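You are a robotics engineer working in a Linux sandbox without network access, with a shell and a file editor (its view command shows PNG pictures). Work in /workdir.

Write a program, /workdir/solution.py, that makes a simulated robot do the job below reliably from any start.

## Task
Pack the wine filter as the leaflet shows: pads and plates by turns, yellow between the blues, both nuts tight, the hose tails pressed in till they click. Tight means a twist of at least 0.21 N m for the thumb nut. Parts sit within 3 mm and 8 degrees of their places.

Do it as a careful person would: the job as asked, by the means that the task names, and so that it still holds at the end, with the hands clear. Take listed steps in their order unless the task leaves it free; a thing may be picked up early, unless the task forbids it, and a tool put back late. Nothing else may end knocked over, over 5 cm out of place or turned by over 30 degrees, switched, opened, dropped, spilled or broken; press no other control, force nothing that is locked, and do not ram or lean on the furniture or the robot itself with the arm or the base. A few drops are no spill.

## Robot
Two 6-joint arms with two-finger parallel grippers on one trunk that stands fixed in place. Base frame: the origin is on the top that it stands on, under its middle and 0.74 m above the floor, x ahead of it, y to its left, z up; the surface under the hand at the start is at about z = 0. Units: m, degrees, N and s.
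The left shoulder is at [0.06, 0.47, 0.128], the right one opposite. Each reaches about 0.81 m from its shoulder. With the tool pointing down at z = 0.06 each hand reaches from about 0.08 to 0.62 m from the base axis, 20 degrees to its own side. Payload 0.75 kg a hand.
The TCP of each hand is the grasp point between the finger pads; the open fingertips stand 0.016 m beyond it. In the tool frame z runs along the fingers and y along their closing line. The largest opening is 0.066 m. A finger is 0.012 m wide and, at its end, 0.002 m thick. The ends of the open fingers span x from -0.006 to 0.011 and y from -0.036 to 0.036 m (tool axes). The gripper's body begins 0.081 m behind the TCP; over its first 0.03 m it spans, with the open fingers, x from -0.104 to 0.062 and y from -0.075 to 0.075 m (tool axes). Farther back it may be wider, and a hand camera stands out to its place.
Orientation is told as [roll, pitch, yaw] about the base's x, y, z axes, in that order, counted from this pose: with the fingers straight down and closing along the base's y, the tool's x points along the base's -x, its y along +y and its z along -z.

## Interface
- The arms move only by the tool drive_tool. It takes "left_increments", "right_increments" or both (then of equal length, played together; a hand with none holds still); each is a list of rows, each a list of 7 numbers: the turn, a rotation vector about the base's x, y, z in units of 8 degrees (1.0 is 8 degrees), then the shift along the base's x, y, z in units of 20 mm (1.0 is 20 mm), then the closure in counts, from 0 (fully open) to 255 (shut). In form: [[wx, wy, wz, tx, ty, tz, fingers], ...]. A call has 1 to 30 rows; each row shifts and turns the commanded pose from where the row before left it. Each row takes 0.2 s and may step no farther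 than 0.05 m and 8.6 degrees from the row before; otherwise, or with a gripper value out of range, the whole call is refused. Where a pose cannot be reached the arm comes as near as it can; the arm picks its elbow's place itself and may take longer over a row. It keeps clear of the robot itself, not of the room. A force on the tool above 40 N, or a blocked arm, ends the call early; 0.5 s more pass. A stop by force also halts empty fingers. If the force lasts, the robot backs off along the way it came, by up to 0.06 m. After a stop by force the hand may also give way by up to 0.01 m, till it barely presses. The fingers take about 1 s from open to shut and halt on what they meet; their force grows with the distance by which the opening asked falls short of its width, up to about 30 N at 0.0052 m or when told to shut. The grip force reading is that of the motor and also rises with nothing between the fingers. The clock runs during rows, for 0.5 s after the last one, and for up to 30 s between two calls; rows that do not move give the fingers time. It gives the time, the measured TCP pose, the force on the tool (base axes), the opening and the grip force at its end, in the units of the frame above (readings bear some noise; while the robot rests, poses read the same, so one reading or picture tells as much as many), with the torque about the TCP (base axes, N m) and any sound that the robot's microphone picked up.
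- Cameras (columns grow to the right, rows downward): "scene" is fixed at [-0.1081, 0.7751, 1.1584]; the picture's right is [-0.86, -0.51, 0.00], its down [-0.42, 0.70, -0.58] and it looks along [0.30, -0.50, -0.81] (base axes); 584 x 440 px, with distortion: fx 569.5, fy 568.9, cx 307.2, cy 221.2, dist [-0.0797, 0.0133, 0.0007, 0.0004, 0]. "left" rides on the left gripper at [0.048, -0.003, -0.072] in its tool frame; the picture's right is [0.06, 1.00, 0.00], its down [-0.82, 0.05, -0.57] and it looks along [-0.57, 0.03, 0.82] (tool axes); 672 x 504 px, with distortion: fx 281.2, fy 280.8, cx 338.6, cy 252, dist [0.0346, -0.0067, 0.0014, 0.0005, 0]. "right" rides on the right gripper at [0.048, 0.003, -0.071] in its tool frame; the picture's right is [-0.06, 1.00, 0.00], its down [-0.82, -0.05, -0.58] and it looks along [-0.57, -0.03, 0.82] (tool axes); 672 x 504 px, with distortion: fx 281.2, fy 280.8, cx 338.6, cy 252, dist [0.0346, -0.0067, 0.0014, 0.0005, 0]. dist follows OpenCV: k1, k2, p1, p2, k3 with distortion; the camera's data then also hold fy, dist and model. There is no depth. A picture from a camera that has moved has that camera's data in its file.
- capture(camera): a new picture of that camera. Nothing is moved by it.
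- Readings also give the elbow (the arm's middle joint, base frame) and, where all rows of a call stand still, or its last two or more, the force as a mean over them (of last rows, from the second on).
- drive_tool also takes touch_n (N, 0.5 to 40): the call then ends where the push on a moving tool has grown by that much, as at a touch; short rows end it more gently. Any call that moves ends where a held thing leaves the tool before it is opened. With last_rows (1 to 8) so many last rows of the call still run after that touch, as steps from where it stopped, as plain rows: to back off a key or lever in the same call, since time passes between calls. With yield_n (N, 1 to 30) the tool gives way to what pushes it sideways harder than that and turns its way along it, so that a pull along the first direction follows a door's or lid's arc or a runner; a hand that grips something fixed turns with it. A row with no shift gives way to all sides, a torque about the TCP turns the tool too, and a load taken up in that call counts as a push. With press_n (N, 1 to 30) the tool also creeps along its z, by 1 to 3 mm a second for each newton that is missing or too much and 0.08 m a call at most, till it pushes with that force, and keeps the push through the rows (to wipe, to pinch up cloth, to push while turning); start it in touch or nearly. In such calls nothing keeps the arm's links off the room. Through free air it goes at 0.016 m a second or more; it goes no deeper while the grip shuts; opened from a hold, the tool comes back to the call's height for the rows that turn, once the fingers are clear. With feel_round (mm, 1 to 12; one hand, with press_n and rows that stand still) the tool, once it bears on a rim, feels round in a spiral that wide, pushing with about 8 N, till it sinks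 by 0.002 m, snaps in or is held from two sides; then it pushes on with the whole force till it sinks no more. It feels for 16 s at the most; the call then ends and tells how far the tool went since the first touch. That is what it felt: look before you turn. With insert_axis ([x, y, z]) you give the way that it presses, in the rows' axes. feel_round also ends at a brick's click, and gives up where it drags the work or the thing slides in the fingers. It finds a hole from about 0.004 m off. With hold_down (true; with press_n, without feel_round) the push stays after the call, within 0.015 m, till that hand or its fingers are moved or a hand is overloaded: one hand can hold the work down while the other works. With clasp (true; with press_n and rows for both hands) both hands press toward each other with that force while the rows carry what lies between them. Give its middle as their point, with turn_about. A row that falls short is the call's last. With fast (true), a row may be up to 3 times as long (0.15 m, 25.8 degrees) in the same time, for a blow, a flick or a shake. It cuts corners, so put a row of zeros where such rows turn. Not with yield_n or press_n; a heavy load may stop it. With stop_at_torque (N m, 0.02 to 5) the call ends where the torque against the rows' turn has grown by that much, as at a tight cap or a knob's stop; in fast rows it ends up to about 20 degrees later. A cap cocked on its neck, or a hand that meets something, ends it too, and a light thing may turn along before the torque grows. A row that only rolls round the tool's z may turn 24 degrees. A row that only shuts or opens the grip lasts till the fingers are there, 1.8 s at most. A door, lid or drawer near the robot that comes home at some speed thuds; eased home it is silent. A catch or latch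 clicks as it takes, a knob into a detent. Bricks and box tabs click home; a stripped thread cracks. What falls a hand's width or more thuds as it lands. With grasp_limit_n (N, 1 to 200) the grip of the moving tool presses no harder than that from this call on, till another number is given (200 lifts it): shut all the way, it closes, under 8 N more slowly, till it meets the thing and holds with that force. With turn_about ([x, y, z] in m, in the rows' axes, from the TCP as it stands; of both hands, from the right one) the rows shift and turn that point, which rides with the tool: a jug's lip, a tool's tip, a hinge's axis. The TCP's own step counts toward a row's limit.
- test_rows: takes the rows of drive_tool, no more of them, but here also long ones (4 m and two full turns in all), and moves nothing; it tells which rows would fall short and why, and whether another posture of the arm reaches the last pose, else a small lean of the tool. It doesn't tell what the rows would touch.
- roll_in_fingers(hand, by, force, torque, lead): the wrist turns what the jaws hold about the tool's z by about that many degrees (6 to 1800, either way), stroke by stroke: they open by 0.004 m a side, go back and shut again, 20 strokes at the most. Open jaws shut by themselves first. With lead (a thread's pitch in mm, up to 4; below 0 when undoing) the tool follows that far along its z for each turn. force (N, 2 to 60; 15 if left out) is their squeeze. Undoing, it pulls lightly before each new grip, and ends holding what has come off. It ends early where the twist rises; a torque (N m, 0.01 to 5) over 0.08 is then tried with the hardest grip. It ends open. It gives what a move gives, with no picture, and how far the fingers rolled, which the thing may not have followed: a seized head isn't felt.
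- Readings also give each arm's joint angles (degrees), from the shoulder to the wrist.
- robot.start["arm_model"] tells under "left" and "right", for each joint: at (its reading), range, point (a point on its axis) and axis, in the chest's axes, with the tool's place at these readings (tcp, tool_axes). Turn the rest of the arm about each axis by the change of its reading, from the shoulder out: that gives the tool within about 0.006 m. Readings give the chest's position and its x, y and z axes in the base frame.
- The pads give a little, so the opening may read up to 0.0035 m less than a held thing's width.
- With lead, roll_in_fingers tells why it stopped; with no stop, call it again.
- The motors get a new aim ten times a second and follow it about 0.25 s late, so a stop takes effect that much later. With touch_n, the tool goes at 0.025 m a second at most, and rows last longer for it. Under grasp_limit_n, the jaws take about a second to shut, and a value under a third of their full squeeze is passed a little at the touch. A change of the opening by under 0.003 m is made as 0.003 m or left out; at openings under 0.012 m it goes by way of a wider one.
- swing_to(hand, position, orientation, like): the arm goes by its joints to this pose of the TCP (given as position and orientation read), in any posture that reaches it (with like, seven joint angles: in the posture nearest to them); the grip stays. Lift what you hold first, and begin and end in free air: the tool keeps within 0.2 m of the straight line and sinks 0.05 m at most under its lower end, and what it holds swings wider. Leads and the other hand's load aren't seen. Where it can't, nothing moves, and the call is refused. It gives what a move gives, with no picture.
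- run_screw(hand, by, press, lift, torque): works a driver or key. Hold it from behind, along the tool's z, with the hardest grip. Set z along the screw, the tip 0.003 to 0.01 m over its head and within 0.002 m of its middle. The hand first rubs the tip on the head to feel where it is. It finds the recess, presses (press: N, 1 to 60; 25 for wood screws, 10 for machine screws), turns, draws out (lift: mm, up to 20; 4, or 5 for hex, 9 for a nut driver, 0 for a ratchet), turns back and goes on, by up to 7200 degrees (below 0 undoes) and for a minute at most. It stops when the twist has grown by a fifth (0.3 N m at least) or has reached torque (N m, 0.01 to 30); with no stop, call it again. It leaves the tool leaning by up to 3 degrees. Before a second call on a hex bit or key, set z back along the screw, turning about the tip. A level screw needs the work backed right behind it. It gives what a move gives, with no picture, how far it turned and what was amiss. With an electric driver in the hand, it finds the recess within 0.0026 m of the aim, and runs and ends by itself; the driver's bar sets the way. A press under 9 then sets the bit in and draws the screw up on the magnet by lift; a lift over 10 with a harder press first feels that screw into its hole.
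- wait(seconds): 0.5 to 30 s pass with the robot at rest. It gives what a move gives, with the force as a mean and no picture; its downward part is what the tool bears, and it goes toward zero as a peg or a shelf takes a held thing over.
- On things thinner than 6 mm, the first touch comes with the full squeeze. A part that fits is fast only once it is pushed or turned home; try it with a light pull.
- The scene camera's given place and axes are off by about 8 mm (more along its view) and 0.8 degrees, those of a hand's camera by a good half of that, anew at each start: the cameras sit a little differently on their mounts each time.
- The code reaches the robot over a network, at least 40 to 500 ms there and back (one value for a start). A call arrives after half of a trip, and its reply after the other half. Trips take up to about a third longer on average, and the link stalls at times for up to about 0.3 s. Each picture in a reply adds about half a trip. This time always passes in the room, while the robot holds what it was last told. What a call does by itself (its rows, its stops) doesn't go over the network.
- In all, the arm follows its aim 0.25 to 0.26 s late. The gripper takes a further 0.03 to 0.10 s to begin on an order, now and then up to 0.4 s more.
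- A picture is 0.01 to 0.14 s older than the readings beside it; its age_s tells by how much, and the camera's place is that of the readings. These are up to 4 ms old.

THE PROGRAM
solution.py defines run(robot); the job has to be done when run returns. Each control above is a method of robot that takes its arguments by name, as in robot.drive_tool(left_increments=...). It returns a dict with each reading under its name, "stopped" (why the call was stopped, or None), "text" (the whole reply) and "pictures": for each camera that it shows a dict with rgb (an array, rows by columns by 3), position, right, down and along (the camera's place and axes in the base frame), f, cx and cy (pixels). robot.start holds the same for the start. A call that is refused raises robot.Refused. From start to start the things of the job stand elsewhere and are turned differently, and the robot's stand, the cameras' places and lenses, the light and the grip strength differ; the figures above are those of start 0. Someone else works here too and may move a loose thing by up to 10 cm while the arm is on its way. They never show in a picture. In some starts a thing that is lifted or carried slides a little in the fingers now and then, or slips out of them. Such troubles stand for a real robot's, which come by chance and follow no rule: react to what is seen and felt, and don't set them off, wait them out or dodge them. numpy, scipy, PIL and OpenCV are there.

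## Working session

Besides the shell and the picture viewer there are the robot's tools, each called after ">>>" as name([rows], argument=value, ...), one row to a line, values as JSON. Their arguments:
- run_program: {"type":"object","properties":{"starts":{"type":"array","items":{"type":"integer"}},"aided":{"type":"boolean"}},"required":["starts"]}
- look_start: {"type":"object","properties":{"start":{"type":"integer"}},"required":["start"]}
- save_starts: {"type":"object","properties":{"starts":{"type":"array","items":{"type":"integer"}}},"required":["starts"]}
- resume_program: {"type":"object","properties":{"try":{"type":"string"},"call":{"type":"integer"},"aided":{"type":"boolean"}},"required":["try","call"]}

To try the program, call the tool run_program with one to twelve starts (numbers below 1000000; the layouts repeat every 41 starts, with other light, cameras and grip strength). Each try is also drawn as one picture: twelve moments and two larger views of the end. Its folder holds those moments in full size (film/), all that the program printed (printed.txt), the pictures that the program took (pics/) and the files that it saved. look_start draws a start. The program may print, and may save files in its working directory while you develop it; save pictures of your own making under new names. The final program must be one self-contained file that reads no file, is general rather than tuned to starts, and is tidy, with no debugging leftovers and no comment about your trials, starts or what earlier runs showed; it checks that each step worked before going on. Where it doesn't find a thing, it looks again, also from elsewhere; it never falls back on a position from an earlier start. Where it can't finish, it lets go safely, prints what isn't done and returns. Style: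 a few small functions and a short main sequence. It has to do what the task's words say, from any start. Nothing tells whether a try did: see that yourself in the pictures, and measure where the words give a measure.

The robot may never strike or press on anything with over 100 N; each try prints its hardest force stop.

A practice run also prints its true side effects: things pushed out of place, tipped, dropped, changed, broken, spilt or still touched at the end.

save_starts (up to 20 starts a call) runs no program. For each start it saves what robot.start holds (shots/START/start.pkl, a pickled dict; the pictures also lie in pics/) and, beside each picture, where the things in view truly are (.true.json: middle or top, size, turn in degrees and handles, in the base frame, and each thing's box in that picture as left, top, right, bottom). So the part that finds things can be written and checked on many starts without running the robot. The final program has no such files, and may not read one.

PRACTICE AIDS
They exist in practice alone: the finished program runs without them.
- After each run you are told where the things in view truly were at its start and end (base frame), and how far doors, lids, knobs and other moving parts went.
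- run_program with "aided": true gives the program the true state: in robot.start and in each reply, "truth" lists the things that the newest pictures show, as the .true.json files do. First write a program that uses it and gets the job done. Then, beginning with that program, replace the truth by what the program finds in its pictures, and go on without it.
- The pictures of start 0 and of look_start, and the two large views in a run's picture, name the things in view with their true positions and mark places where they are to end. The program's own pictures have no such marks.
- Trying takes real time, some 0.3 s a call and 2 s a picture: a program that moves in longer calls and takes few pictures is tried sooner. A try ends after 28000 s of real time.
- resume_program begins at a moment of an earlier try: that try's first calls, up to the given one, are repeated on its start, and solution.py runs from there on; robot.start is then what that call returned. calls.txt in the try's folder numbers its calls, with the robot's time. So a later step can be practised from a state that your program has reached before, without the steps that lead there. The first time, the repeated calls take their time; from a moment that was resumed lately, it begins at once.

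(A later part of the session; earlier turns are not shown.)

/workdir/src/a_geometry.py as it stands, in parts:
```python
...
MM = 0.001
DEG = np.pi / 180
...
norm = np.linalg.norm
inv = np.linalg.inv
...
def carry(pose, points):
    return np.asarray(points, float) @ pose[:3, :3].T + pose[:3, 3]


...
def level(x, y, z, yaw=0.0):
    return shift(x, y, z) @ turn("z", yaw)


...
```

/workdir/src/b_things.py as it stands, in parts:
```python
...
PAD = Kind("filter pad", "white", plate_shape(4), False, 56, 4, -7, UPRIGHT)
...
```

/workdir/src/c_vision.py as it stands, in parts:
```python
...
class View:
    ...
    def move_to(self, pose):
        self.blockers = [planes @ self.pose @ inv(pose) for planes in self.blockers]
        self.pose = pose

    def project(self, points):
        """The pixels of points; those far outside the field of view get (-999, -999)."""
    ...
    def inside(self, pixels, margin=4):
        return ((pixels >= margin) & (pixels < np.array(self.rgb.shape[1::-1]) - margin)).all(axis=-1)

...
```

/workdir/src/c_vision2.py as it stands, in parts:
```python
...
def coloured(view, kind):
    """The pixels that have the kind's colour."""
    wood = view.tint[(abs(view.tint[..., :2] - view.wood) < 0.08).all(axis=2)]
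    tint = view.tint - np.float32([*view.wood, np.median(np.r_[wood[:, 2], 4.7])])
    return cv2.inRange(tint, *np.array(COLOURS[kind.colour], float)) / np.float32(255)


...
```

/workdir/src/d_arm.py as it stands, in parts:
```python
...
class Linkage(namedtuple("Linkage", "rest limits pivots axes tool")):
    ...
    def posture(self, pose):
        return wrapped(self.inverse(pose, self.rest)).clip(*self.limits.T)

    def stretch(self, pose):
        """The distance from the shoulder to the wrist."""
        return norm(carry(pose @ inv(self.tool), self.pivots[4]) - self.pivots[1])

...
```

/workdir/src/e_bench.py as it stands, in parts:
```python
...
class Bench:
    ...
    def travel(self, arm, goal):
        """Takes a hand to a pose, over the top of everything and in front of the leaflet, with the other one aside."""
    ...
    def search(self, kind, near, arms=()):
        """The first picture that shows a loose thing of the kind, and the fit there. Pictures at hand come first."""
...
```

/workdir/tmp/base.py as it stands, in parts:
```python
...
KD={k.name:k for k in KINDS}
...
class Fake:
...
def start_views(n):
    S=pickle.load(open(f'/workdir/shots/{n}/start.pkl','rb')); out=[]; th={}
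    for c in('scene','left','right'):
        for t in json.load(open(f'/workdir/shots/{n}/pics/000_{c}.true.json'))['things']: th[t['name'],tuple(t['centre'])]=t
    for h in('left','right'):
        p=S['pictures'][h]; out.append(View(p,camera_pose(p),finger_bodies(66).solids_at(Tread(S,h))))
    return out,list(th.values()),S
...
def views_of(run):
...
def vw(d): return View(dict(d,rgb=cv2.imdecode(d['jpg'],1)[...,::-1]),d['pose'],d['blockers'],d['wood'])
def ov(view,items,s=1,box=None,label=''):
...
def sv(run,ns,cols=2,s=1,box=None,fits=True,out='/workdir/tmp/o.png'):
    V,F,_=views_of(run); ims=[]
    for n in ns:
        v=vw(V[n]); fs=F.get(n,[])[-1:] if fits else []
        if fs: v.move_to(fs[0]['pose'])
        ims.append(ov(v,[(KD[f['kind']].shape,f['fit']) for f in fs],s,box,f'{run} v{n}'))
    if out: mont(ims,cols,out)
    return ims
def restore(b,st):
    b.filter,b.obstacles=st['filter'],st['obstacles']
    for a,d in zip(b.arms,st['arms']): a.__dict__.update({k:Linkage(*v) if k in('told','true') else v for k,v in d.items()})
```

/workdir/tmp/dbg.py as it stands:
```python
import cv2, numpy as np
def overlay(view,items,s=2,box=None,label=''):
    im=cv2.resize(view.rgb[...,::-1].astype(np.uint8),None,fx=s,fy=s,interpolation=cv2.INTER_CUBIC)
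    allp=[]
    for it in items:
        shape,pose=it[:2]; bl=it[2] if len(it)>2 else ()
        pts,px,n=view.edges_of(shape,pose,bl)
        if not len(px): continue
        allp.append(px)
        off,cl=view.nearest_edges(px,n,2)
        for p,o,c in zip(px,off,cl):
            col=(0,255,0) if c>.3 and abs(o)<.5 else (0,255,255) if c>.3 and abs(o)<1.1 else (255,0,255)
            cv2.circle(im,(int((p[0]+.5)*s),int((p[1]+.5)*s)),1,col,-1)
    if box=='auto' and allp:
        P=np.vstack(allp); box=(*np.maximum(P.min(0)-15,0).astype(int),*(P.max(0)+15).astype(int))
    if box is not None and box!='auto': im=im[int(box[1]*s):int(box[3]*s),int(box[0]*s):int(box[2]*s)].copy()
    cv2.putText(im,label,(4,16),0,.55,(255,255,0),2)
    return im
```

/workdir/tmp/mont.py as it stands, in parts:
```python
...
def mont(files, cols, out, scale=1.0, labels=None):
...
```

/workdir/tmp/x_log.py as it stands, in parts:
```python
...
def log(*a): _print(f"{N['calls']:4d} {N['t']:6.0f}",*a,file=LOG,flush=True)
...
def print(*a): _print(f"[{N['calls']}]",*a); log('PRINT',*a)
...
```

>>> run_program(starts=[18,19,22,36,24,4,6,7,9,10,11,12])

```text
start 18: the program ran to its end; ended at 1130 s after 600 calls; force stops 0; side effects: none; picture: runs/024_start18/film.png
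truly, at the start (base frame, m): filter pad middle [0.249, 0.35, 0.018], turned -80.0 degrees; blue filter plate middle [0.153, -0.225, 0.02], turned -84.0 degrees; filter pad middle [0.335, 0.365, 0.018], turned -80.0 degrees; yellow filter plate middle [0.326, -0.207, 0.02], turned -84.0 degrees; filter pad middle [0.42, 0.38, 0.018], turned -80.0 degrees; blue filter plate middle [0.24, -0.216, 0.02], turned -84.0 degrees; filter pad middle [0.506, 0.396, 0.018], turned -80.0 degrees; pressure plate middle [0.413, -0.197, 0.028], turned -84.0 degrees; thick washer middle [0.251, 0.138, 0.018], turned -75.0 degrees; thick washer middle [0.291, -0.009, 0.018], turned -75.0 degrees; thumb nut middle [0.235, 0.194, 0.016], turned -75.0 degrees; hose tail middle [0.264, 0.088, 0.033], turned -75.0 degrees; thumb nut middle [0.31, -0.052, 0.016], turned 115.0 degrees; hose tail middle [0.277, 0.041, 0.033], turned -75.0 degrees; plate rest middle [0.283, -0.211, 0.008], turned -84.0 degrees; fittings block middle [0.271, 0.064, 0.01], turned -75.0 degrees
truly, at the end (base frame, m): filter pad middle [0.367, 0.094, 0.032], turned -92.0 degrees; blue filter plate middle [0.368, 0.095, 0.038], turned 88.0 degrees; filter pad middle [0.368, 0.094, 0.044], turned -92.0 degrees; yellow filter plate middle [0.369, 0.095, 0.05], turned -92.0 degrees; filter pad middle [0.369, 0.094, 0.056], turned -92.0 degrees; blue filter plate middle [0.369, 0.095, 0.062], turned -92.0 degrees; filter pad middle [0.368, 0.095, 0.068], turned -92.0 degrees; pressure plate middle [0.367, 0.095, 0.082], turned -92.0 degrees; thick washer middle [0.372, 0.166, 0.084], turned -72.0 degrees; thumb nut middle [0.371, 0.167, 0.094], turned -58.0 degrees; hose tail middle [0.368, 0.119, 0.107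], turned -74.0 degrees; thumb nut middle [0.365, 0.023, 0.094], turned 125.0 degrees; hose tail middle [0.366, 0.071, 0.107], turned -73.0 degrees; pad rest middle [0.378, 0.373, 0.008], turned -80.0 degrees; plate rest middle [0.283, -0.211, 0.008], turned -84.0 degrees; fittings block middle [0.271, 0.065, 0.01], turned -75.0 degrees
[482] thumb nut: tight at 0.36 N m
[503] thumb nut: tight at 0.34 N m
[598] The filter is packed.

start 19: the program ran to its end; ended at 452 s after 247 calls; force stops 1, the hardest at 40 N; side effects: none; picture: runs/024_start19/film.png
truly, at the start (base frame, m): filter pad middle [0.226, 0.448, 0.018], turned -81.0 degrees; blue filter plate middle [0.163, -0.094, 0.02], turned -113.0 degrees; filter pad middle [0.312, 0.462, 0.018], turned -81.0 degrees; yellow filter plate middle [0.323, -0.163, 0.02], turned -113.0 degrees; filter pad middle [0.398, 0.475, 0.018], turned -81.0 degrees; blue filter plate middle [0.243, -0.128, 0.02], turned -113.0 degrees; filter pad middle [0.484, 0.489, 0.018], turned -81.0 degrees; pressure plate middle [0.403, -0.198, 0.028], turned -113.0 degrees; thick washer middle [0.277, 0.246, 0.018], turned -90.0 degrees; thick washer middle [0.278, 0.094, 0.018], turned -90.0 degrees; thumb nut middle [0.277, 0.304, 0.016], turned -90.0 degrees; hose tail middle [0.278, 0.194, 0.033], turned -90.0 degrees; thumb nut middle [0.299, 0.013, 0.012], turned -122.0 degrees; hose tail middle [0.278, 0.146, 0.033], turned -90.0 degrees; pad rest middle [0.355, 0.468, 0.008], turned -81.0 degrees; fittings block middle [0.278, 0.17, 0.01], turned -90.0 degrees
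truly, at the end (base frame, m): filter pad middle [0.385, 0.154, 0.044], turned -97.0 degrees; blue filter plate middle [0.386, 0.153, 0.038], turned -97.0 degrees; filter pad middle [0.386, 0.154, 0.032], turned -97.0 degrees; yellow filter plate middle [0.386, 0.153, 0.05], turned -97.0 degrees; filter pad middle [0.385, 0.153, 0.056], turned -97.0 degrees; blue filter plate middle [0.386, 0.154, 0.062], turned -97.0 degrees; filter pad middle [0.386, 0.154, 0.068], turned -96.0 degrees; pressure plate middle [0.386, 0.154, 0.082], turned -96.0 degrees; thick washer middle [0.277, 0.246, 0.018], turned -90.0 degrees; thick washer middle [0.278, 0.094, 0.018], turned -90.0 degrees; thumb nut middle [0.277, 0.304, 0.016], turned -90.0 degrees; hose tail middle [0.278, 0.194, 0.033], turned -90.0 degrees; thumb nut middle [0.299, 0.013, 0.012], turned -122.0 degrees; hose tail middle [0.278, 0.146, 0.033], turned -90.0 degrees; pad rest middle [0.354, 0.468, 0.008], turned -81.0 degrees; fittings block middle [0.278, 0.17, 0.01], turned -90.0 degrees
[242] Stopped: row 1 steps farther than a row can; nothing moved. Not done: put_on pressure plate; put_on thick washer; put_on thick washer; put_on thumb nut; run_down thumb nut; put_on thumb nut; run_down thumb nut; tighten thumb nut; tighten thumb nut; put_on hose tail; press_home hose tail; put_on hose tail; press_home hose tail

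start 22: the program ran to its end; ended at 199 s after 91 calls; force stops 0; side effects: none; picture: runs/024_start22/film.png
truly, at the start (base frame, m): filter pad middle [0.136, 0.202, 0.018], turned -94.0 degrees; blue filter plate middle [0.238, -0.406, 0.02], turned -72.0 degrees; filter pad middle [0.222, 0.196, 0.018], turned -94.0 degrees; yellow filter plate middle [0.404, -0.351, 0.02], turned -72.0 degrees; filter pad middle [0.309, 0.191, 0.018], turned -94.0 degrees; blue filter plate middle [0.321, -0.378, 0.02], turned -72.0 degrees; filter pad middle [0.396, 0.185, 0.018], turned -94.0 degrees; pressure plate middle [0.486, -0.324, 0.028], turned -72.0 degrees; thick washer middle [0.249, -0.007, 0.018], turned -88.0 degrees; thick washer middle [0.255, -0.159, 0.018], turned -88.0 degrees; thumb nut middle [0.247, 0.051, 0.016], turned -88.0 degrees; hose tail middle [0.251, -0.059, 0.033], turned -88.0 degrees; thumb nut middle [0.257, -0.217, 0.016], turned -88.0 degrees; hose tail middle [0.253, -0.107, 0.033], turned -88.0 degrees; plate rest middle [0.362, -0.365, 0.008], turned -72.0 degrees; pad rest middle [0.266, 0.193, 0.008], turned -94.0 degrees
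truly, at the end (base frame, m): filter pad middle [0.136, 0.202, 0.018], turned -94.0 degrees; blue filter plate middle [0.238, -0.406, 0.02], turned -72.0 degrees; filter pad middle [0.222, 0.196, 0.018], turned -94.0 degrees; yellow filter plate middle [0.404, -0.351, 0.02], turned -72.0 degrees; filter pad middle [0.309, 0.191, 0.018], turned -94.0 degrees; blue filter plate middle [0.321, -0.378, 0.02], turned -72.0 degrees; filter pad middle [0.396, 0.185, 0.018], turned -94.0 degrees; pressure plate middle [0.486, -0.324, 0.028], turned -72.0 degrees; thick washer middle [0.255, -0.159, 0.018], turned -88.0 degrees; hose tail middle [0.251, -0.059, 0.033], turned -88.0 degrees; thumb nut middle [0.257, -0.217, 0.016], turned -88.0 degrees; hose tail middle [0.253, -0.107, 0.033], turned -88.0 degrees; plate rest middle [0.362, -0.365, 0.008], turned -72.0 degrees; pad rest middle [0.266, 0.193, 0.008], turned -94.0 degrees; fittings block middle [0.252, -0.083, 0.01], turned -88.0 degrees
[36] filter pad: it is not where it was seen
[43] filter pad: it is not where it was seen
[50] filter pad: it is not where it was seen
[57] filter pad: it is not where it was seen
[64] filter pad: it is not where it was seen
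[71] filter pad: it is not where it was seen
[78] filter pad: it is not where it was seen
[85] filter pad: it is not where it was seen
[87] Stopped: the filter pad could not be put on. Not done: put_on filter pad; put_on blue filter plate; put_on filter pad; put_on yellow filter plate; put_on filter pad; put_on blue filter plate; put_on filter pad; put_on pressure plate; put_on thick washer; put_on thick washer; put_on thumb nut; run_down thumb nut; put_on thumb nut; run_down thumb nut; tighten thumb nut; tighten thumb nut; put_on hose tail; press_home hose tail; put_on hose tail; press_home hose tail

start 36: the program ran to its end; ended at 1099 s after 582 calls; force stops 0; side effects: none; picture: runs/024_start36/film.png
truly, at the start (base frame, m): filter pad middle [0.227, 0.436, 0.018], turned -107.0 degrees; blue filter plate middle [0.184, -0.206, 0.02], turned -81.0 degrees; filter pad middle [0.31, 0.411, 0.018], turned -107.0 degrees; yellow filter plate middle [0.355, -0.177, 0.02], turned -81.0 degrees; filter pad middle [0.393, 0.386, 0.018], turned -107.0 degrees; blue filter plate middle [0.27, -0.191, 0.02], turned -81.0 degrees; filter pad middle [0.477, 0.361, 0.018], turned -107.0 degrees; pressure plate middle [0.441, -0.163, 0.028], turned -81.0 degrees; thick washer middle [0.196, 0.232, 0.018], turned -82.0 degrees; thick washer middle [0.217, 0.081, 0.018], turned -82.0 degrees; thumb nut middle [0.188, 0.289, 0.016], turned -82.0 degrees; hose tail middle [0.203, 0.18, 0.033], turned -82.0 degrees; thumb nut middle [0.224, 0.024, 0.016], turned -82.0 degrees; hose tail middle [0.21, 0.133, 0.033], turned -82.0 degrees; pad rest middle [0.352, 0.399, 0.008], turned -107.0 degrees; fittings block middle [0.206, 0.157, 0.01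], turned -82.0 degrees
truly, at the end (base frame, m): filter pad middle [0.353, 0.116, 0.032], turned -98.0 degrees; blue filter plate middle [0.353, 0.118, 0.038], turned 82.0 degrees; filter pad middle [0.354, 0.118, 0.044], turned -98.0 degrees; yellow filter plate middle [0.353, 0.117, 0.05], turned -98.0 degrees; filter pad middle [0.354, 0.117, 0.056], turned -98.0 degrees; blue filter plate middle [0.353, 0.117, 0.062], turned -98.0 degrees; filter pad middle [0.353, 0.116, 0.068], turned -98.0 degrees; pressure plate middle [0.352, 0.116, 0.082], turned -98.0 degrees; thick washer middle [0.363, 0.188, 0.084], turned -80.0 degrees; thumb nut middle [0.363, 0.188, 0.094], turned -73.0 degrees; hose tail middle [0.349, 0.093, 0.107], turned -77.0 degrees; thumb nut middle [0.343, 0.046, 0.094], turned -52.0 degrees; hose tail middle [0.356, 0.14, 0.107], turned -80.0 degrees; pad rest middle [0.352, 0.399, 0.008], turned -107.0 degrees; plate rest middle [0.313, -0.184, 0.008], turned -81.0 degrees; fittings block middle [0.205, 0.161, 0.01], turned -82.0 degrees
[482] thumb nut: tight at 0.33 N m
[505] thumb nut: tight at 0.34 N m
[580] The filter is packed.

start 24: the program ran to its end; ended at 1065 s after 578 calls; force stops 0; side effects: none; picture: runs/024_start24/film.png
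truly, at the start (base frame, m): filter pad middle [0.244, 0.351, 0.018], turned -82.0 degrees; blue filter plate middle [0.185, -0.2, 0.02], turned -87.0 degrees; filter pad middle [0.33, 0.363, 0.018], turned -82.0 degrees; yellow filter plate middle [0.359, -0.192, 0.02], turned -87.0 degrees; filter pad middle [0.416, 0.375, 0.018], turned -82.0 degrees; blue filter plate middle [0.272, -0.196, 0.02], turned -87.0 degrees; filter pad middle [0.502, 0.386, 0.018], turned -82.0 degrees; pressure plate middle [0.446, -0.188, 0.028], turned -87.0 degrees; thick washer middle [0.159, 0.185, 0.018], turned -74.0 degrees; thick washer middle [0.202, 0.039, 0.018], turned -74.0 degrees; thumb nut middle [0.142, 0.24, 0.016], turned -74.0 degrees; hose tail middle [0.173, 0.135, 0.033], turned -74.0 degrees; thumb nut middle [0.206, -0.026, 0.016], turned 4.0 degrees; hose tail middle [0.187, 0.089, 0.033], turned -74.0 degrees; plate rest middle [0.316, -0.194, 0.008], turned -87.0 degrees; fittings block middle [0.18, 0.112, 0.01], turned -74.0 degrees
truly, at the end (base frame, m): filter pad middle [0.282, 0.11, 0.032], turned -81.0 degrees; blue filter plate middle [0.282, 0.11, 0.038], turned -81.0 degrees; filter pad middle [0.283, 0.11, 0.044], turned -81.0 degrees; yellow filter plate middle [0.282, 0.111, 0.05], turned -80.0 degrees; filter pad middle [0.283, 0.109, 0.056], turned -81.0 degrees; blue filter plate middle [0.282, 0.11, 0.062], turned -81.0 degrees; filter pad middle [0.283, 0.109, 0.068], turned -81.0 degrees; pressure plate middle [0.282, 0.109, 0.082], turned -81.0 degrees; thick washer middle [0.27, 0.181, 0.084], turned -72.0 degrees; thick washer middle [0.295, 0.039, 0.084], turned -72.0 degrees; thumb nut middle [0.27, 0.181, 0.094], turned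 -79.0 degrees; hose tail middle [0.278, 0.133, 0.107], turned -73.0 degrees; thumb nut middle [0.294, 0.039, 0.094], turned 4.0 degrees; hose tail middle [0.286, 0.085, 0.107], turned -74.0 degrees; pad rest middle [0.373, 0.369, 0.008], turned -82.0 degrees; plate rest middle [0.316, -0.194, 0.008], turned -87.0 degrees
[183] filter pad: it is not where it was seen
[482] thumb nut: tight at 0.36 N m
[505] thumb nut: tight at 0.35 N m
[576] The filter is packed.

start 4: the program ran to its end; ended at 1034 s after 586 calls; force stops 0; side effects: none; picture: runs/024_start4/film.png
truly, at the start (base frame, m): filter pad middle [0.283, 0.299, 0.018], turned -94.0 degrees; blue filter plate middle [0.151, -0.245, 0.02], turned -98.0 degrees; filter pad middle [0.37, 0.292, 0.018], turned -94.0 degrees; yellow filter plate middle [0.324, -0.268, 0.02], turned -98.0 degrees; filter pad middle [0.457, 0.286, 0.018], turned -94.0 degrees; blue filter plate middle [0.237, -0.256, 0.02], turned -98.0 degrees; filter pad middle [0.544, 0.279, 0.018], turned -94.0 degrees; pressure plate middle [0.415, -0.251, 0.028], turned -103.0 degrees; thick washer middle [0.192, 0.114, 0.018], turned -82.0 degrees; thick washer middle [0.213, -0.037, 0.018], turned -82.0 degrees; thumb nut middle [0.185, 0.171, 0.016], turned -82.0 degrees; hose tail middle [0.199, 0.062, 0.033], turned -82.0 degrees; thumb nut middle [0.21, -0.111, 0.016], turned -72.0 degrees; hose tail middle [0.206, 0.015, 0.033], turned -82.0 degrees; plate rest middle [0.28, -0.262, 0.008], turned -98.0 degrees; pad rest middle [0.414, 0.289, 0.008], turned -94.0 degrees
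truly, at the end (base frame, m): filter pad middle [0.342, 0.029, 0.032], turned -100.0 degrees; blue filter plate middle [0.342, 0.03, 0.038], turned -100.0 degrees; filter pad middle [0.342, 0.029, 0.044], turned -99.0 degrees; yellow filter plate middle [0.342, 0.029, 0.05], turned -100.0 degrees; filter pad middle [0.343, 0.03, 0.056], turned -100.0 degrees; blue filter plate middle [0.343, 0.029, 0.062], turned -100.0 degrees; filter pad middle [0.343, 0.029, 0.068], turned -99.0 degrees; pressure plate middle [0.342, 0.029, 0.082], turned -100.0 degrees; thick washer middle [0.355, 0.1, 0.084], turned -62.0 degrees; thick washer middle [0.33, -0.042, 0.084], turned -79.0 degrees; thumb nut middle [0.355, 0.1, 0.094], turned -55.0 degrees; hose tail middle [0.338, 0.005, 0.107], turned -72.0 degrees; thumb nut middle [0.33, -0.042, 0.094], turned -46.0 degrees; hose tail middle [0.346, 0.052, 0.107], turned -111.0 degrees; plate rest middle [0.28, -0.262, 0.008], turned -98.0 degrees; pad rest middle [0.414, 0.289, 0.008], turned -94.0 degrees
[488] thumb nut: tight at 0.37 N m
[511] thumb nut: tight at 0.34 N m
[584] The filter is packed.

start 6: the program ran to its end; ended at 1094 s after 641 calls; force stops 0; side effects: none; picture: runs/024_start6/film.png
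truly, at the start (base frame, m): filter pad middle [0.229, 0.258, 0.018], turned -90.0 degrees; blue filter plate middle [0.205, -0.326, 0.02], turned -81.0 degrees; filter pad middle [0.316, 0.257, 0.018], turned -90.0 degrees; yellow filter plate middle [0.376, -0.298, 0.02], turned -81.0 degrees; filter pad middle [0.403, 0.257, 0.018], turned -90.0 degrees; blue filter plate middle [0.29, -0.312, 0.02], turned -81.0 degrees; filter pad middle [0.49, 0.256, 0.018], turned -90.0 degrees; pressure plate middle [0.462, -0.284, 0.028], turned -81.0 degrees; thick washer middle [0.234, 0.056, 0.018], turned -82.0 degrees; thick washer middle [0.256, -0.094, 0.018], turned -82.0 degrees; thumb nut middle [0.226, 0.114, 0.016], turned -82.0 degrees; hose tail middle [0.242, 0.005, 0.033], turned -82.0 degrees; thumb nut middle [0.265, -0.152, 0.016], turned -82.0 degrees; hose tail middle [0.249, -0.043, 0.033], turned -82.0 degrees; pad rest middle [0.36, 0.257, 0.008], turned -90.0 degrees; fittings block middle [0.245, -0.019, 0.01], turned -82.0 degrees
truly, at the end (base frame, m): filter pad middle [0.357, 0.006, 0.032], turned -92.0 degrees; blue filter plate middle [0.356, 0.006, 0.038], turned -92.0 degrees; filter pad middle [0.356, 0.005, 0.044], turned -92.0 degrees; filter pad middle [0.356, 0.006, 0.056], turned -92.0 degrees; blue filter plate middle [0.357, 0.006, 0.062], turned -92.0 degrees; pressure plate middle [0.356, 0.007, 0.082], turned -91.0 degrees; thick washer middle [0.355, -0.066, 0.084], turned -80.0 degrees; thick washer middle [0.358, 0.078, 0.084], turned -85.0 degrees; thumb nut middle [0.359, 0.078, 0.094], turned -57.0 degrees; hose tail middle [0.357, 0.031, 0.107], turned -72.0 degrees; thumb nut middle [0.355, -0.066, 0.094],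 turned -53.0 degrees; plate rest middle [0.333, -0.305, 0.008], turned -81.0 degrees; pad rest middle [0.36, 0.257, 0.008], turned -90.0 degrees; fittings block middle [0.245, -0.02, 0.01], turned -82.0 degrees
[511] thumb nut: tight at 0.35 N m
[531] thumb nut: tight at 0.33 N m
[639] The filter is packed.

start 7: the program ran to its end; ended at 1574 s after 692 calls; force stops 0; side effects: none; picture: runs/024_start7/film.png
truly, at the start (base frame, m): filter pad middle [0.271, 0.363, 0.018], turned -84.0 degrees; filter pad middle [0.358, 0.372, 0.018], turned -84.0 degrees; yellow filter plate middle [0.296, -0.209, 0.02], turned -82.0 degrees; filter pad middle [0.445, 0.38, 0.018], turned -84.0 degrees; blue filter plate middle [0.21, -0.221, 0.02], turned -82.0 degrees; filter pad middle [0.531, 0.389, 0.018], turned -84.0 degrees; pressure plate middle [0.382, -0.197, 0.028], turned -82.0 degrees; thick washer middle [0.266, 0.172, 0.018], turned -104.0 degrees; thick washer middle [0.23, 0.025, 0.018], turned -104.0 degrees; thumb nut middle [0.252, 0.223, 0.013], turned -127.0 degrees; hose tail middle [0.254, 0.122, 0.033], turned -104.0 degrees; thumb nut middle [0.201, -0.043, 0.016], turned -39.0 degrees; hose tail middle [0.242, 0.075, 0.033], turned -104.0 degrees; fittings block middle [0.248, 0.099, 0.01], turned -104.0 degrees; plate rest middle [0.253, -0.215, 0.008], turned -82.0 degrees; pad rest middle [0.401, 0.376, 0.008], turned -84.0 degrees
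truly, at the end (base frame, m): filter pad middle [0.343, 0.084, 0.032], turned -100.0 degrees; blue filter plate middle [0.345, 0.084, 0.038], turned 80.0 degrees; filter pad middle [0.345, 0.083, 0.044], turned -100.0 degrees; yellow filter plate middle [0.345, 0.084, 0.05], turned -100.0 degrees; filter pad middle [0.344, 0.083, 0.056], turned -100.0 degrees; blue filter plate middle [0.344, 0.084, 0.062], turned -100.0 degrees; filter pad middle [0.344, 0.084, 0.068], turned -100.0 degrees; pressure plate middle [0.344, 0.084, 0.082], turned -100.0 degrees; thumb nut middle [0.252, 0.223, 0.013], turned -127.0 degrees; hose tail middle [0.254, 0.122, 0.033], turned -104.0 degrees; thumb nut middle [0.357, 0.155, 0.094], turned 15.0 degrees; hose tail middle [0.242, 0.075, 0.033], turned -104.0 degrees; pad rest middle [0.401, 0.376, 0.008], turned -84.0 degrees; plate rest middle [0.253, -0.215, 0.008], turned -82.0 degrees; fittings block middle [0.248, 0.099, 0.01], turned -104.0 degrees
[453] thumb nut: it is not where it was seen
[486] thumb nut: it is not where it was seen
[525] thumb nut: it is not where it was seen
[558] thumb nut: it is not where it was seen
[591] thumb nut: it is not where it was seen
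[622] thumb nut: it is not where it was seen
[655] thumb nut: it is not where it was seen
[686] thumb nut: it is not where it was seen
[688] Stopped: the thumb nut could not be put on. Not done: put_on thumb nut; run_down thumb nut; tighten thumb nut; tighten thumb nut; put_on hose tail; press_home hose tail; put_on hose tail; press_home hose tail

start 9: the program ran to its end; ended at 1054 s after 583 calls; force stops 0; side effects: none; picture: runs/024_start9/film.png
truly, at the start (base frame, m): filter pad middle [0.24, 0.344, 0.018], turned -105.0 degrees; blue filter plate middle [0.186, -0.311, 0.02], turned -73.0 degrees; filter pad middle [0.324, 0.322, 0.018], turned -105.0 degrees; yellow filter plate middle [0.352, -0.261, 0.02], turned -73.0 degrees; filter pad middle [0.408, 0.3, 0.018], turned -105.0 degrees; blue filter plate middle [0.269, -0.286, 0.02], turned -73.0 degrees; filter pad middle [0.492, 0.278, 0.018], turned -105.0 degrees; pressure plate middle [0.436, -0.236, 0.028], turned -73.0 degrees; thick washer middle [0.237, 0.114, 0.018], turned -96.0 degrees; thick washer middle [0.22, -0.037, 0.018], turned -96.0 degrees; thumb nut middle [0.244, 0.172, 0.016], turned -96.0 degrees; hose tail middle [0.231, 0.062, 0.033], turned -96.0 degrees; thumb nut middle [0.203, -0.104, 0.016], turned -50.0 degrees; hose tail middle [0.226, 0.015, 0.033], turned -96.0 degrees; fittings block middle [0.229, 0.039, 0.01], turned -96.0 degrees; pad rest middle [0.366, 0.311, 0.008], turned -105.0 degrees
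truly, at the end (base frame, m): filter pad middle [0.339, 0.031, 0.032], turned -92.0 degrees; blue filter plate middle [0.338, 0.03, 0.038], turned 88.0 degrees; filter pad middle [0.338, 0.031, 0.044], turned -92.0 degrees; yellow filter plate middle [0.339, 0.03, 0.05], turned -92.0 degrees; filter pad middle [0.338, 0.029, 0.056], turned -92.0 degrees; blue filter plate middle [0.339, 0.031, 0.062], turned -92.0 degrees; filter pad middle [0.339, 0.031, 0.068], turned -92.0 degrees; pressure plate middle [0.338, 0.03, 0.082], turned -92.0 degrees; thick washer middle [0.341, 0.102, 0.084], turned -102.0 degrees; thumb nut middle [0.341, 0.102, 0.094], turned -75.0 degrees; hose tail middle [0.339, 0.054, 0.107], turned -103.0 degrees; thumb nut middle [0.336, -0.042, 0.094], turned -29.0 degrees; hose tail middle [0.338, 0.006, 0.107], turned -106.0 degrees; plate rest middle [0.311, -0.273, 0.008], turned -73.0 degrees; pad rest middle [0.366, 0.311, 0.008], turned -105.0 degrees; fittings block middle [0.228, 0.04, 0.01], turned -97.0 degrees
[488] thumb nut: tight at 0.37 N m
[506] thumb nut: tight at 0.35 N m
[581] The filter is packed.

start 10: the program ran to its end; ended at 1072 s after 543 calls; force stops 0; side effects: none; picture: runs/024_start10/film.png
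truly, at the start (base frame, m): filter pad middle [0.223, 0.343, 0.018], turned -113.0 degrees; blue filter plate middle [0.099, -0.251, 0.02], turned -100.0 degrees; filter pad middle [0.303, 0.308, 0.018], turned -113.0 degrees; yellow filter plate middle [0.271, -0.28, 0.02], turned -100.0 degrees; filter pad middle [0.383, 0.273, 0.018], turned -113.0 degrees; blue filter plate middle [0.185, -0.266, 0.02], turned -100.0 degrees; filter pad middle [0.463, 0.239, 0.018], turned -113.0 degrees; pressure plate middle [0.357, -0.295, 0.028], turned -100.0 degrees; thick washer middle [0.173, 0.087, 0.018], turned -86.0 degrees; thick washer middle [0.182, -0.065, 0.018], turned -86.0 degrees; thumb nut middle [0.169, 0.144, 0.016], turned -86.0 degrees; hose tail middle [0.176, 0.035, 0.033], turned -86.0 degrees; thumb nut middle [0.178, -0.137, 0.016], turned -138.0 degrees; hose tail middle [0.179, -0.013, 0.033], turned -86.0 degrees; pad rest middle [0.343, 0.291, 0.008], turned -113.0 degrees; fittings block middle [0.177, 0.011, 0.01], turned -86.0 degrees
truly, at the end (base frame, m): filter pad middle [0.317, -0.008, 0.032], turned -99.0 degrees; blue filter plate middle [0.317, -0.01, 0.062], turned -99.0 degrees; filter pad middle [0.317, -0.008, 0.044], turned -99.0 degrees; yellow filter plate middle [0.318, -0.01, 0.05], turned -99.0 degrees; filter pad middle [0.317, -0.008, 0.056], turned -99.0 degrees; blue filter plate middle [0.318, -0.009, 0.038], turned -99.0 degrees; filter pad middle [0.318, -0.01, 0.068], turned -99.0 degrees; pressure plate middle [0.318, -0.008, 0.082], turned -99.0 degrees; thick washer middle [0.328, 0.062, 0.084], turned -86.0 degrees; thick washer middle [0.307, -0.08, 0.084], turned -85.0 degrees; thumb nut middle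 [0.329, 0.062, 0.094], turned -51.0 degrees; hose tail middle [0.314, -0.032, 0.107], turned -86.0 degrees; thumb nut middle [0.307, -0.08, 0.094], turned -97.0 degrees; hose tail middle [0.322, 0.015, 0.107], turned -88.0 degrees; plate rest middle [0.228, -0.273, 0.008], turned -100.0 degrees; pad rest middle [0.343, 0.291, 0.008], turned -113.0 degrees
[448] thumb nut: tight at 0.35 N m
[466] thumb nut: tight at 0.34 N m
[541] The filter is packed.

start 11: the program ran to its end; ended at 1482 s after 625 calls; force stops 0; side effects: none; picture: runs/024_start11/film.png
truly, at the start (base frame, m): filter pad middle [0.253, 0.306, 0.018], turned -91.0 degrees; blue filter plate middle [0.128, -0.273, 0.02], turned -96.0 degrees; filter pad middle [0.34, 0.304, 0.018], turned -91.0 degrees; yellow filter plate middle [0.301, -0.29, 0.02], turned -96.0 degrees; filter pad middle [0.427, 0.302, 0.018], turned -91.0 degrees; blue filter plate middle [0.215, -0.282, 0.02], turned -96.0 degrees; filter pad middle [0.514, 0.3, 0.018], turned -91.0 degrees; pressure plate middle [0.388, -0.299, 0.028], turned -96.0 degrees; thick washer middle [0.179, 0.112, 0.018], turned -89.0 degrees; thick washer middle [0.181, -0.04, 0.018], turned -89.0 degrees; thumb nut middle [0.178, 0.17, 0.016], turned -89.0 degrees; hose tail middle [0.18, 0.06, 0.033], turned -89.0 degrees; thumb nut middle [0.171, -0.122, 0.013], turned 71.0 degrees; hose tail middle [0.18, 0.012, 0.033], turned -89.0 degrees; pad rest middle [0.384, 0.303, 0.008], turned -91.0 degrees; fittings block middle [0.18, 0.036, 0.01], turned -89.0 degrees
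truly, at the end (base frame, m): filter pad middle [0.289, 0.023, 0.044], turned -102.0 degrees; blue filter plate middle [0.289, 0.022, 0.038], turned -102.0 degrees; filter pad middle [0.289, 0.022, 0.056], turned -102.0 degrees; yellow filter plate middle [0.29, 0.023, 0.05], turned 78.0 degrees; filter pad middle [0.289, 0.022, 0.032], turned -102.0 degrees; blue filter plate middle [0.289, 0.022, 0.062], turned 78.0 degrees; filter pad middle [0.289, 0.023, 0.068], turned -102.0 degrees; pressure plate middle [0.29, 0.023, 0.082], turned 78.0 degrees; thick washer middle [0.304, 0.093, 0.084], turned -89.0 degrees; thick washer middle [0.275, -0.047, 0.084], turned -89.0 degrees; thumb nut middle [0.304, 0.093, 0.094], turned -31.0 degrees; hose tail middle [0.18, 0.06, 0.033], turned -89.0 degrees; thumb nut middle [0.171, -0.122, 0.013], turned 71.0 degrees; hose tail middle [0.18, 0.012, 0.033], turned -89.0 degrees; plate rest middle [0.258, -0.286, 0.008], turned -96.0 degrees; pad rest middle [0.384, 0.303, 0.008], turned -91.0 degrees
[427] thumb nut: it is not where it was seen
[462] thumb nut: it is not where it was seen
[501] thumb nut: it is not where it was seen
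[534] thumb nut: it is not where it was seen
[621] Stopped: no thumb nut is to be seen. Not done: put_on thumb nut; run_down thumb nut; tighten thumb nut; tighten thumb nut; put_on hose tail; press_home hose tail; put_on hose tail; press_home hose tail

start 12: the program ran to its end; ended at 1093 s after 578 calls; force stops 0; side effects: none; picture: runs/024_start12/film.png
truly, at the start (base frame, m): filter pad middle [0.281, 0.254, 0.018], turned -87.0 degrees; blue filter plate middle [0.076, -0.259, 0.02], turned -93.0 degrees; filter pad middle [0.368, 0.259, 0.018], turned -87.0 degrees; yellow filter plate middle [0.25, -0.267, 0.02], turned -93.0 degrees; filter pad middle [0.455, 0.264, 0.018], turned -87.0 degrees; blue filter plate middle [0.163, -0.263, 0.02], turned -93.0 degrees; filter pad middle [0.542, 0.269, 0.018], turned -87.0 degrees; pressure plate middle [0.337, -0.271, 0.028], turned -93.0 degrees; thick washer middle [0.157, 0.089, 0.018], turned -76.0 degrees; thick washer middle [0.192, -0.059, 0.018], turned -76.0 degrees; thumb nut middle [0.143, 0.145, 0.016], turned -76.0 degrees; hose tail middle [0.169, 0.039, 0.033], turned -76.0 degrees; thumb nut middle [0.206, -0.115, 0.016], turned -76.0 degrees; hose tail middle [0.18, -0.008, 0.033], turned -76.0 degrees; pad rest middle [0.411, 0.262, 0.008], turned -87.0 degrees; fittings block middle [0.174, 0.015, 0.01], turned -76.0 degrees
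truly, at the end (base frame, m): filter pad middle [0.267, 0.023, 0.032], turned -87.0 degrees; blue filter plate middle [0.266, 0.022, 0.062], turned -87.0 degrees; filter pad middle [0.266, 0.022, 0.044], turned -88.0 degrees; yellow filter plate middle [0.266, 0.022, 0.05], turned -88.0 degrees; filter pad middle [0.267, 0.023, 0.056], turned -88.0 degrees; blue filter plate middle [0.267, 0.024, 0.038], turned -88.0 degrees; filter pad middle [0.267, 0.023, 0.068], turned -88.0 degrees; pressure plate middle [0.267, 0.023, 0.082], turned -88.0 degrees; thick washer middle [0.264, 0.094, 0.084], turned -73.0 degrees; thick washer middle [0.27, -0.049, 0.084], turned -72.0 degrees; thumb nut middle [0.264, 0.095, 0.094], turned -48.0 degrees; hose tail middle [0.266, 0.047, 0.107], turned -76.0 degrees; thumb nut middle [0.27, -0.049, 0.094], turned -41.0 degrees; hose tail middle [0.268, -0.001, 0.107], turned -74.0 degrees; plate rest middle [0.206, -0.265, 0.008], turned -93.0 degrees; pad rest middle [0.411, 0.262, 0.008], turned -87.0 degrees
[474] thumb nut: tight at 0.36 N m
[492] thumb nut: tight at 0.37 N m
[576] The filter is packed.
```

```bash
cd /workdir && export OMP_NUM_THREADS=1; tail -9 runs/024_start19/log.txt | cut -c1-150; echo; sed -n 17,22p runs/024_start22/log.txt | cut -c1-150; grep -B4 "not where" runs/024_start24/log.txt | cut -c1-150; for n in 7 11; do echo; grep -B3 -m2 "not where" runs/024_start$n/log.txt | cut -c1-150; done; python3 - <<'E'
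exec(open('tmp/base.py').read())
for n in range(40):
    vs,th,S=start_views(n)
    for t in th:
        if t['tilt'] and t['name'] in KD or t['name']=='thumb nut' and t['centre'][2]!=.016: print(n,t['name'],t['tilt'],t['foot_top_z'],end='; ')
E
```

```text
 224    410   plan right lean 40 x 9 (403.5 -200.1 18.4 h-113 t0.0) (381.5 156.3 97.4 h-96 t0.0)
 228    423   v58 pick plate (399.6 -193.7 16.4 h-113 t0.5) d [0.3 0.4 -0.0 | -3.9 6.4 -2.0] s0.86 n299
 230    424   v59 pick plate (399.9 -193.7 16.8 h-113 t0.4) d [0.3 0.2 0.0 | 0.3 0.0 0.4] s0.84 n298
 234    430   shut 55.6 [-0.5 -0.9  4.5]
 234    430   picked [0.0 -0.1 -0.2 | 1.1 -0.2 0.0]
 237    436   v60 in_hand plate (4.1 0.2 10.4 h-180 t140.4) d [-0.3 0.5 -0.0 | -0.1 0.3 0.1] s0.69 n178
 237    436   v60 in_hand plate (4.1 0.1 10.4 h-180 t140.4) d [-0.3 0.5 0.0 | -0.2 0.3 0.1] s0.68 n177
 242    442   REPLY stopped in row 2 (right hand): the force on the tool passed its limit at 40 N (the readings are from after the stop); the commande
 242    442 PRINT Stopped: row 1 steps farther than a row can; nothing moved. Not done: put_on pressure plate; put_on thick washer; put_on thick washe

  30     56 STEP 0 put_on filter pad 0 real 48
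  32     62   v14 search pad (137.8 202.8 14.4 h86 t1.8) d [0.4 -1.7 3.4 | -1.2 -2.2 2.4] s0.93 n250
  32     62   v14 is_loose plate (139.2 203.4 4.5 h86 t6.0) d [0.5 -4.2 0.1 | 1.1 0.6 -1.9] s0.60 n267
  32     62   plan left lean 24 x 7 (137.8 202.8 14.4 h-94 t0.0) (372.1 -77.2 97.4 h93 t0.0)
  36     75   v15 pick pad (137.1 203.5 15.4 h-94 t0.4) d [-0.2 -0.3 -0.2 | -0.7 0.7 1.0] s0.98 n190
  36     75 PRINT filter pad: it is not where it was seen
 180    352   v31 search pad (527.1 -59.2 12.6 h103 t1.6) d [1.5 0.3 -2.2 | 1.1 2.8 0.6] s0.71 n131
 180    352   v31 is_loose plate (520.6 -46.2 6.6 h101 t0.5) d [-1.2 0.0 -1.4 | -6.4 12.7 2.0] s0.42 n142
 180    352   plan right lean 24 x 7 (527.1 -59.2 12.6 h-77 t0.0) (290.2 113.4 97.4 h-80 t0.0)
 183    359   v49 pick pad (546.0 -47.6 -2.5 h-80 t2.1) d [-0.4 2.1 -2.6 | 18.9 11.5 -15.0] s0.55 n137
 183    359 PRINT filter pad: it is not where it was seen

 448    997   plan left lean -12 x -2 (254.4 228.8 6.7 h-0 t0.0) (338.9 19.0 97.4 h0 t0.0)
 451   1005   v99 pick nut (251.6 227.5 -1.6 h0 t1.4) d [-1.3 -0.7 0.0 | -2.8 -1.3 -8.3] s0.56 n55
 453   1007   v100 pick nut (250.5 227.9 -0.5 h0 t0.0) d [0.0 -0.0 0.0 | -1.0 0.4 1.1] s0.40 n39
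 453   1007 PRINT thumb nut: it is not where it was seen
--
 483   1078   v113 search nut (254.3 228.7 5.7 h0 t1.2) d [-0.5 -1.1 0.0 | 0.3 0.7 -0.3] s0.69 n66
 483   1078   plan left lean -12 x -2 (254.3 228.7 5.7 h0 t0.0) (338.9 19.0 97.4 h0 t0.0)
 486   1086   v114 pick nut (251.9 227.9 -1.9 h0 t0.9) d [-0.6 -0.8 0.0 | -2.4 -0.8 -7.6] s0.54 n53
 486   1086 PRINT thumb nut: it is not where it was seen

 424    978   v100 search nut (177.9 -132.9 6.6 h-0 t0.2) d [0.2 -0.0 -0.0 | 1.9 1.1 0.6] s0.77 n33
 424    978   plan right lean 0 x 0 (177.9 -132.9 6.6 h0 t0.0) (278.6 -49.6 97.4 h-0 t0.0)
 427    985   v101 pick nut (173.9 -128.2 10.1 h0 t1.5) d [-0.8 -1.3 0.0 | -4.0 4.7 3.6] s0.49 n47
 427    985 PRINT thumb nut: it is not where it was seen
--
 459   1067   v113 search nut (176.0 -125.9 5.0 h-0 t1.4) d [1.4 -0.4 -0.1 | 0.0 0.1 -1.0] s0.64 n62
 459   1067   plan right lean 0 x 0 (176.0 -125.9 5.0 h-15 t0.0) (278.6 -49.6 97.4 h-15 t0.0)
 462   1075   v114 pick nut (176.7 -128.2 0.4 h-15 t2.0) d [-2.0 -0.4 -0.0 | 0.7 -2.3 -4.6] s0.48 n46
 462   1075 PRINT thumb nut: it is not where it was seen
7 thumb nut 48 [-0.008, 0.034]; 11 thumb nut 48 [-0.006, 0.032]; 14 thumb nut 6 [0.006, 0.026]; 19 thumb nut 40 [-0.008, 0.032]; 23 pressure plate 9 [0.0, 0.053]; 
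```

```bash
cd /workdir && export OMP_NUM_THREADS=1; python3 - <<'E'
exec(open('tmp/base.py').read())
ims=sv('024_start7',[99,100],s=2,box=(230,110,440,290),out=None)+sv('024_start11',[101],s=2,box=(230,110,440,290),out=None)
V,F,_=views_of('024_start22'); v=vw(V[15])
ims+=[cv2.resize(sv('024_start22',[15],out=None)[0],(420,315)),cv2.resize(np.dstack([coloured(v,PAD)*255]*3).astype(np.uint8),(420,315))]
ims+=[cv2.resize(sv('024_start24',[49],out=None)[0],(420,315))]
mont(ims,3,'tmp/o.png')
E
```

```text
(no output)
```

View /workdir/tmp/o.png

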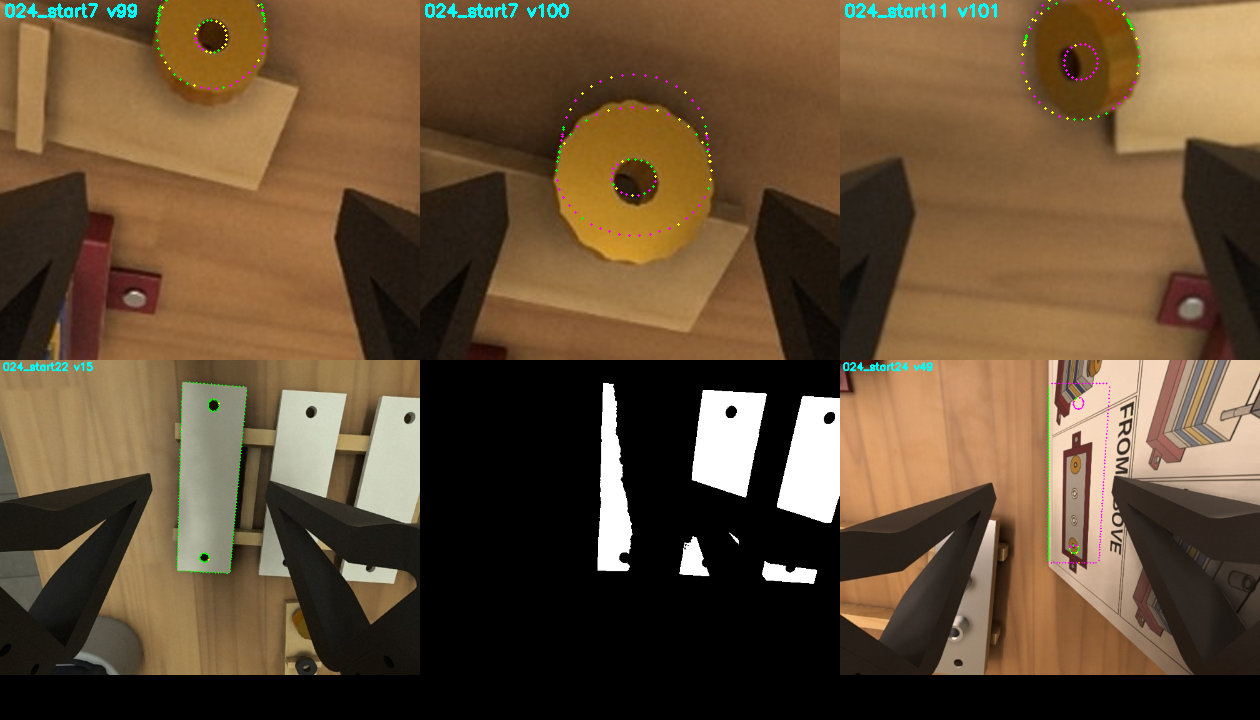

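```bash
cd /workdir && export OMP_NUM_THREADS=1; tail -12 runs/024_start19/calls.txt; python3 - <<'E'
exec(open('tmp/base.py').read())
vs,th,S=start_views(19); b=Bench(Fake(S))
V,F,St=views_of('024_start19'); st=St[-1][1]
restore(b,st); a=b.arms[1]; b.arms[0].joints=b.arms[0].true.posture(b.arms[0].home)
held=F[60][0]['fit']; goal=level(.3815,.1563,.1094,-96*DEG)
a.joints=a.true.posture(goal@inv(held)); print(a.joints/DEG,a.true.stretch(a.pose))
def drv(steps):
    steps=list(steps); print([f'{norm(s[:3])/DEG:.1f}/{norm(s[3:])/MM:.0f}' for s in steps])
a.drive=drv; a.slack*=0
b.travel(a,level(.4,-.194,.046,-113*DEG)@inv(held))
import re
D={}
for f in glob.glob('runs/02[014]*/log.txt'):
    L=open(f).read().split('\n')
    for i,l in enumerate(L):
        if ' plan ' in l:
            p=[x for x in L[i-2:i] if ' search ' in x]
            if p: m=re.search(r'search (\S+) .* s(\S+) n(\S+)',p[-1]); D.setdefault(m[1],[]).append((float(m[2]),int(m[3])))
for k,v in D.items(): print(k,len(v),sorted(v)[:14])
for n in range(0,40,3):
    vs,th,S=start_views(n)
    for t in th:
        if t['name']=='leaflet': print(n,t['centre'],t['size'],t['yaw'],t['tilt'])
E
```

```text
235 431.0 s drive_tool
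236 436.4 s drive_tool
237 436.4 s capture
238 438.0 s drive_tool
239 439.0 s drive_tool
240 440.0 s drive_tool
241 441.0 s drive_tool
242 441.9 s drive_tool
243 443.4 s drive_tool
244 444.8 s drive_tool
245 445.8 s drive_tool
246 452.1 s drive_tool
[ 56.39  52.33  36.62  23.82  55.48 149.08] 0.5911976113795164
['2.3/48', '0.2/21', '0.8/11', '0.8/13', '0.7/11', '0.7/12', '1.4/23', '1.3/23', '1.3/23', '1.3/23', '1.3/23', '1.2/23', '1.2/23', '1.2/23', '1.2/23', '1.1/23', '1.2/23', '1.2/23', '1.2/23', '1.4/31', '0.3/21', '0.3/21', '0.3/21', '0.3/21']
pad 113 [(0.7, 188), (0.7, 188), (0.7, 188), (0.7, 189), (0.7, 189), (0.71, 131), (0.71, 179), (0.71, 180), (0.71, 190), (0.71, 190), (0.71, 191), (0.71, 191), (0.72, 111), (0.72, 115)]
plate 100 [(0.72, 192), (0.72, 309), (0.73, 314), (0.74, 139), (0.74, 186), (0.75, 253), (0.76, 160), (0.76, 190), (0.76, 326), (0.77, 159), (0.77, 194), (0.77, 331), (0.78, 208), (0.78, 208)]
washer 44 [(0.71, 59), (0.72, 60), (0.72, 62), (0.76, 63), (0.78, 65), (0.79, 67), (0.8, 67), (0.8, 67), (0.8, 67), (0.8, 68), (0.8, 68), (0.81, 69), (0.82, 69), (0.82, 69)]
nut 54 [(0.64, 62), (0.64, 62), (0.64, 63), (0.65, 62), (0.65, 63), (0.65, 63), (0.65, 65), (0.66, 64), (0.66, 64), (0.69, 66), (0.69, 69), (0.77, 33), (0.81, 81), (0.81, 81)]
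tail 40 [(0.73, 70), (0.74, 71), (0.74, 71), (0.75, 72), (0.78, 55), (0.78, 75), (0.78, 75), (0.79, 53), (0.79, 76), (0.79, 76), (0.79, 77), (0.8, 77), (0.8, 77), (0.8, 77)]
```

```bash
cd /workdir && export OMP_NUM_THREADS=1; python3 - <<'E'
exec(open('tmp/base.py').read())
vs,th,S=start_views(2); print([t for t in th if t['name']=='leaflet'][:1])
ims=[]; R=[]
for run in sorted(glob.glob('runs/02[14]*')):
    run=run[5:]; V,F,_=views_of(run)
    for n,fs in F.items():
        for f in fs:
            if f['who']=='search' and f['support']>=.7 and f['kind']!='filter':
                v=vw(V[n]); v.move_to(f['pose']); k=KD[f['kind']]
                ins=v.inside(v.project(carry(f['fit'],k.shape.points))).mean()
                R.append((k.name,ins,f['support']))
                if k is PAD and (f['support']<.715 and len(ims)<3 and run[-1] in '235' or run=='024_start24' and f['fit'][1,3]<0): ims.append(cv2.resize(ov(v,[(k.shape,f['fit'])],label=run),(448,336)))
for k in KD: 
    r=np.array([x[1] for x in R if x[0]==k]); print(k,len(r),(r<1).sum(),(r<.8).sum())
mont(ims[:2]+ims[-1:],3,'tmp/o.png')
E
```

```text
[{'name': 'leaflet', 'centre': [0.583, 0.016, 0.133], 'size': [0.42, 0.193, 0.265], 'yaw': -97.0, 'tilt': 0, 'foot_top_z': [0.0, 0.265], 'box': [203, 215, 673, 512]}]
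filter 0 0 0
filter pad 110 6 4
blue filter plate 71 4 2
yellow filter plate 0 0 0
pressure plate 21 0 0
thick washer 40 0 0
thumb nut 39 5 4
hose tail 40 5 5
```

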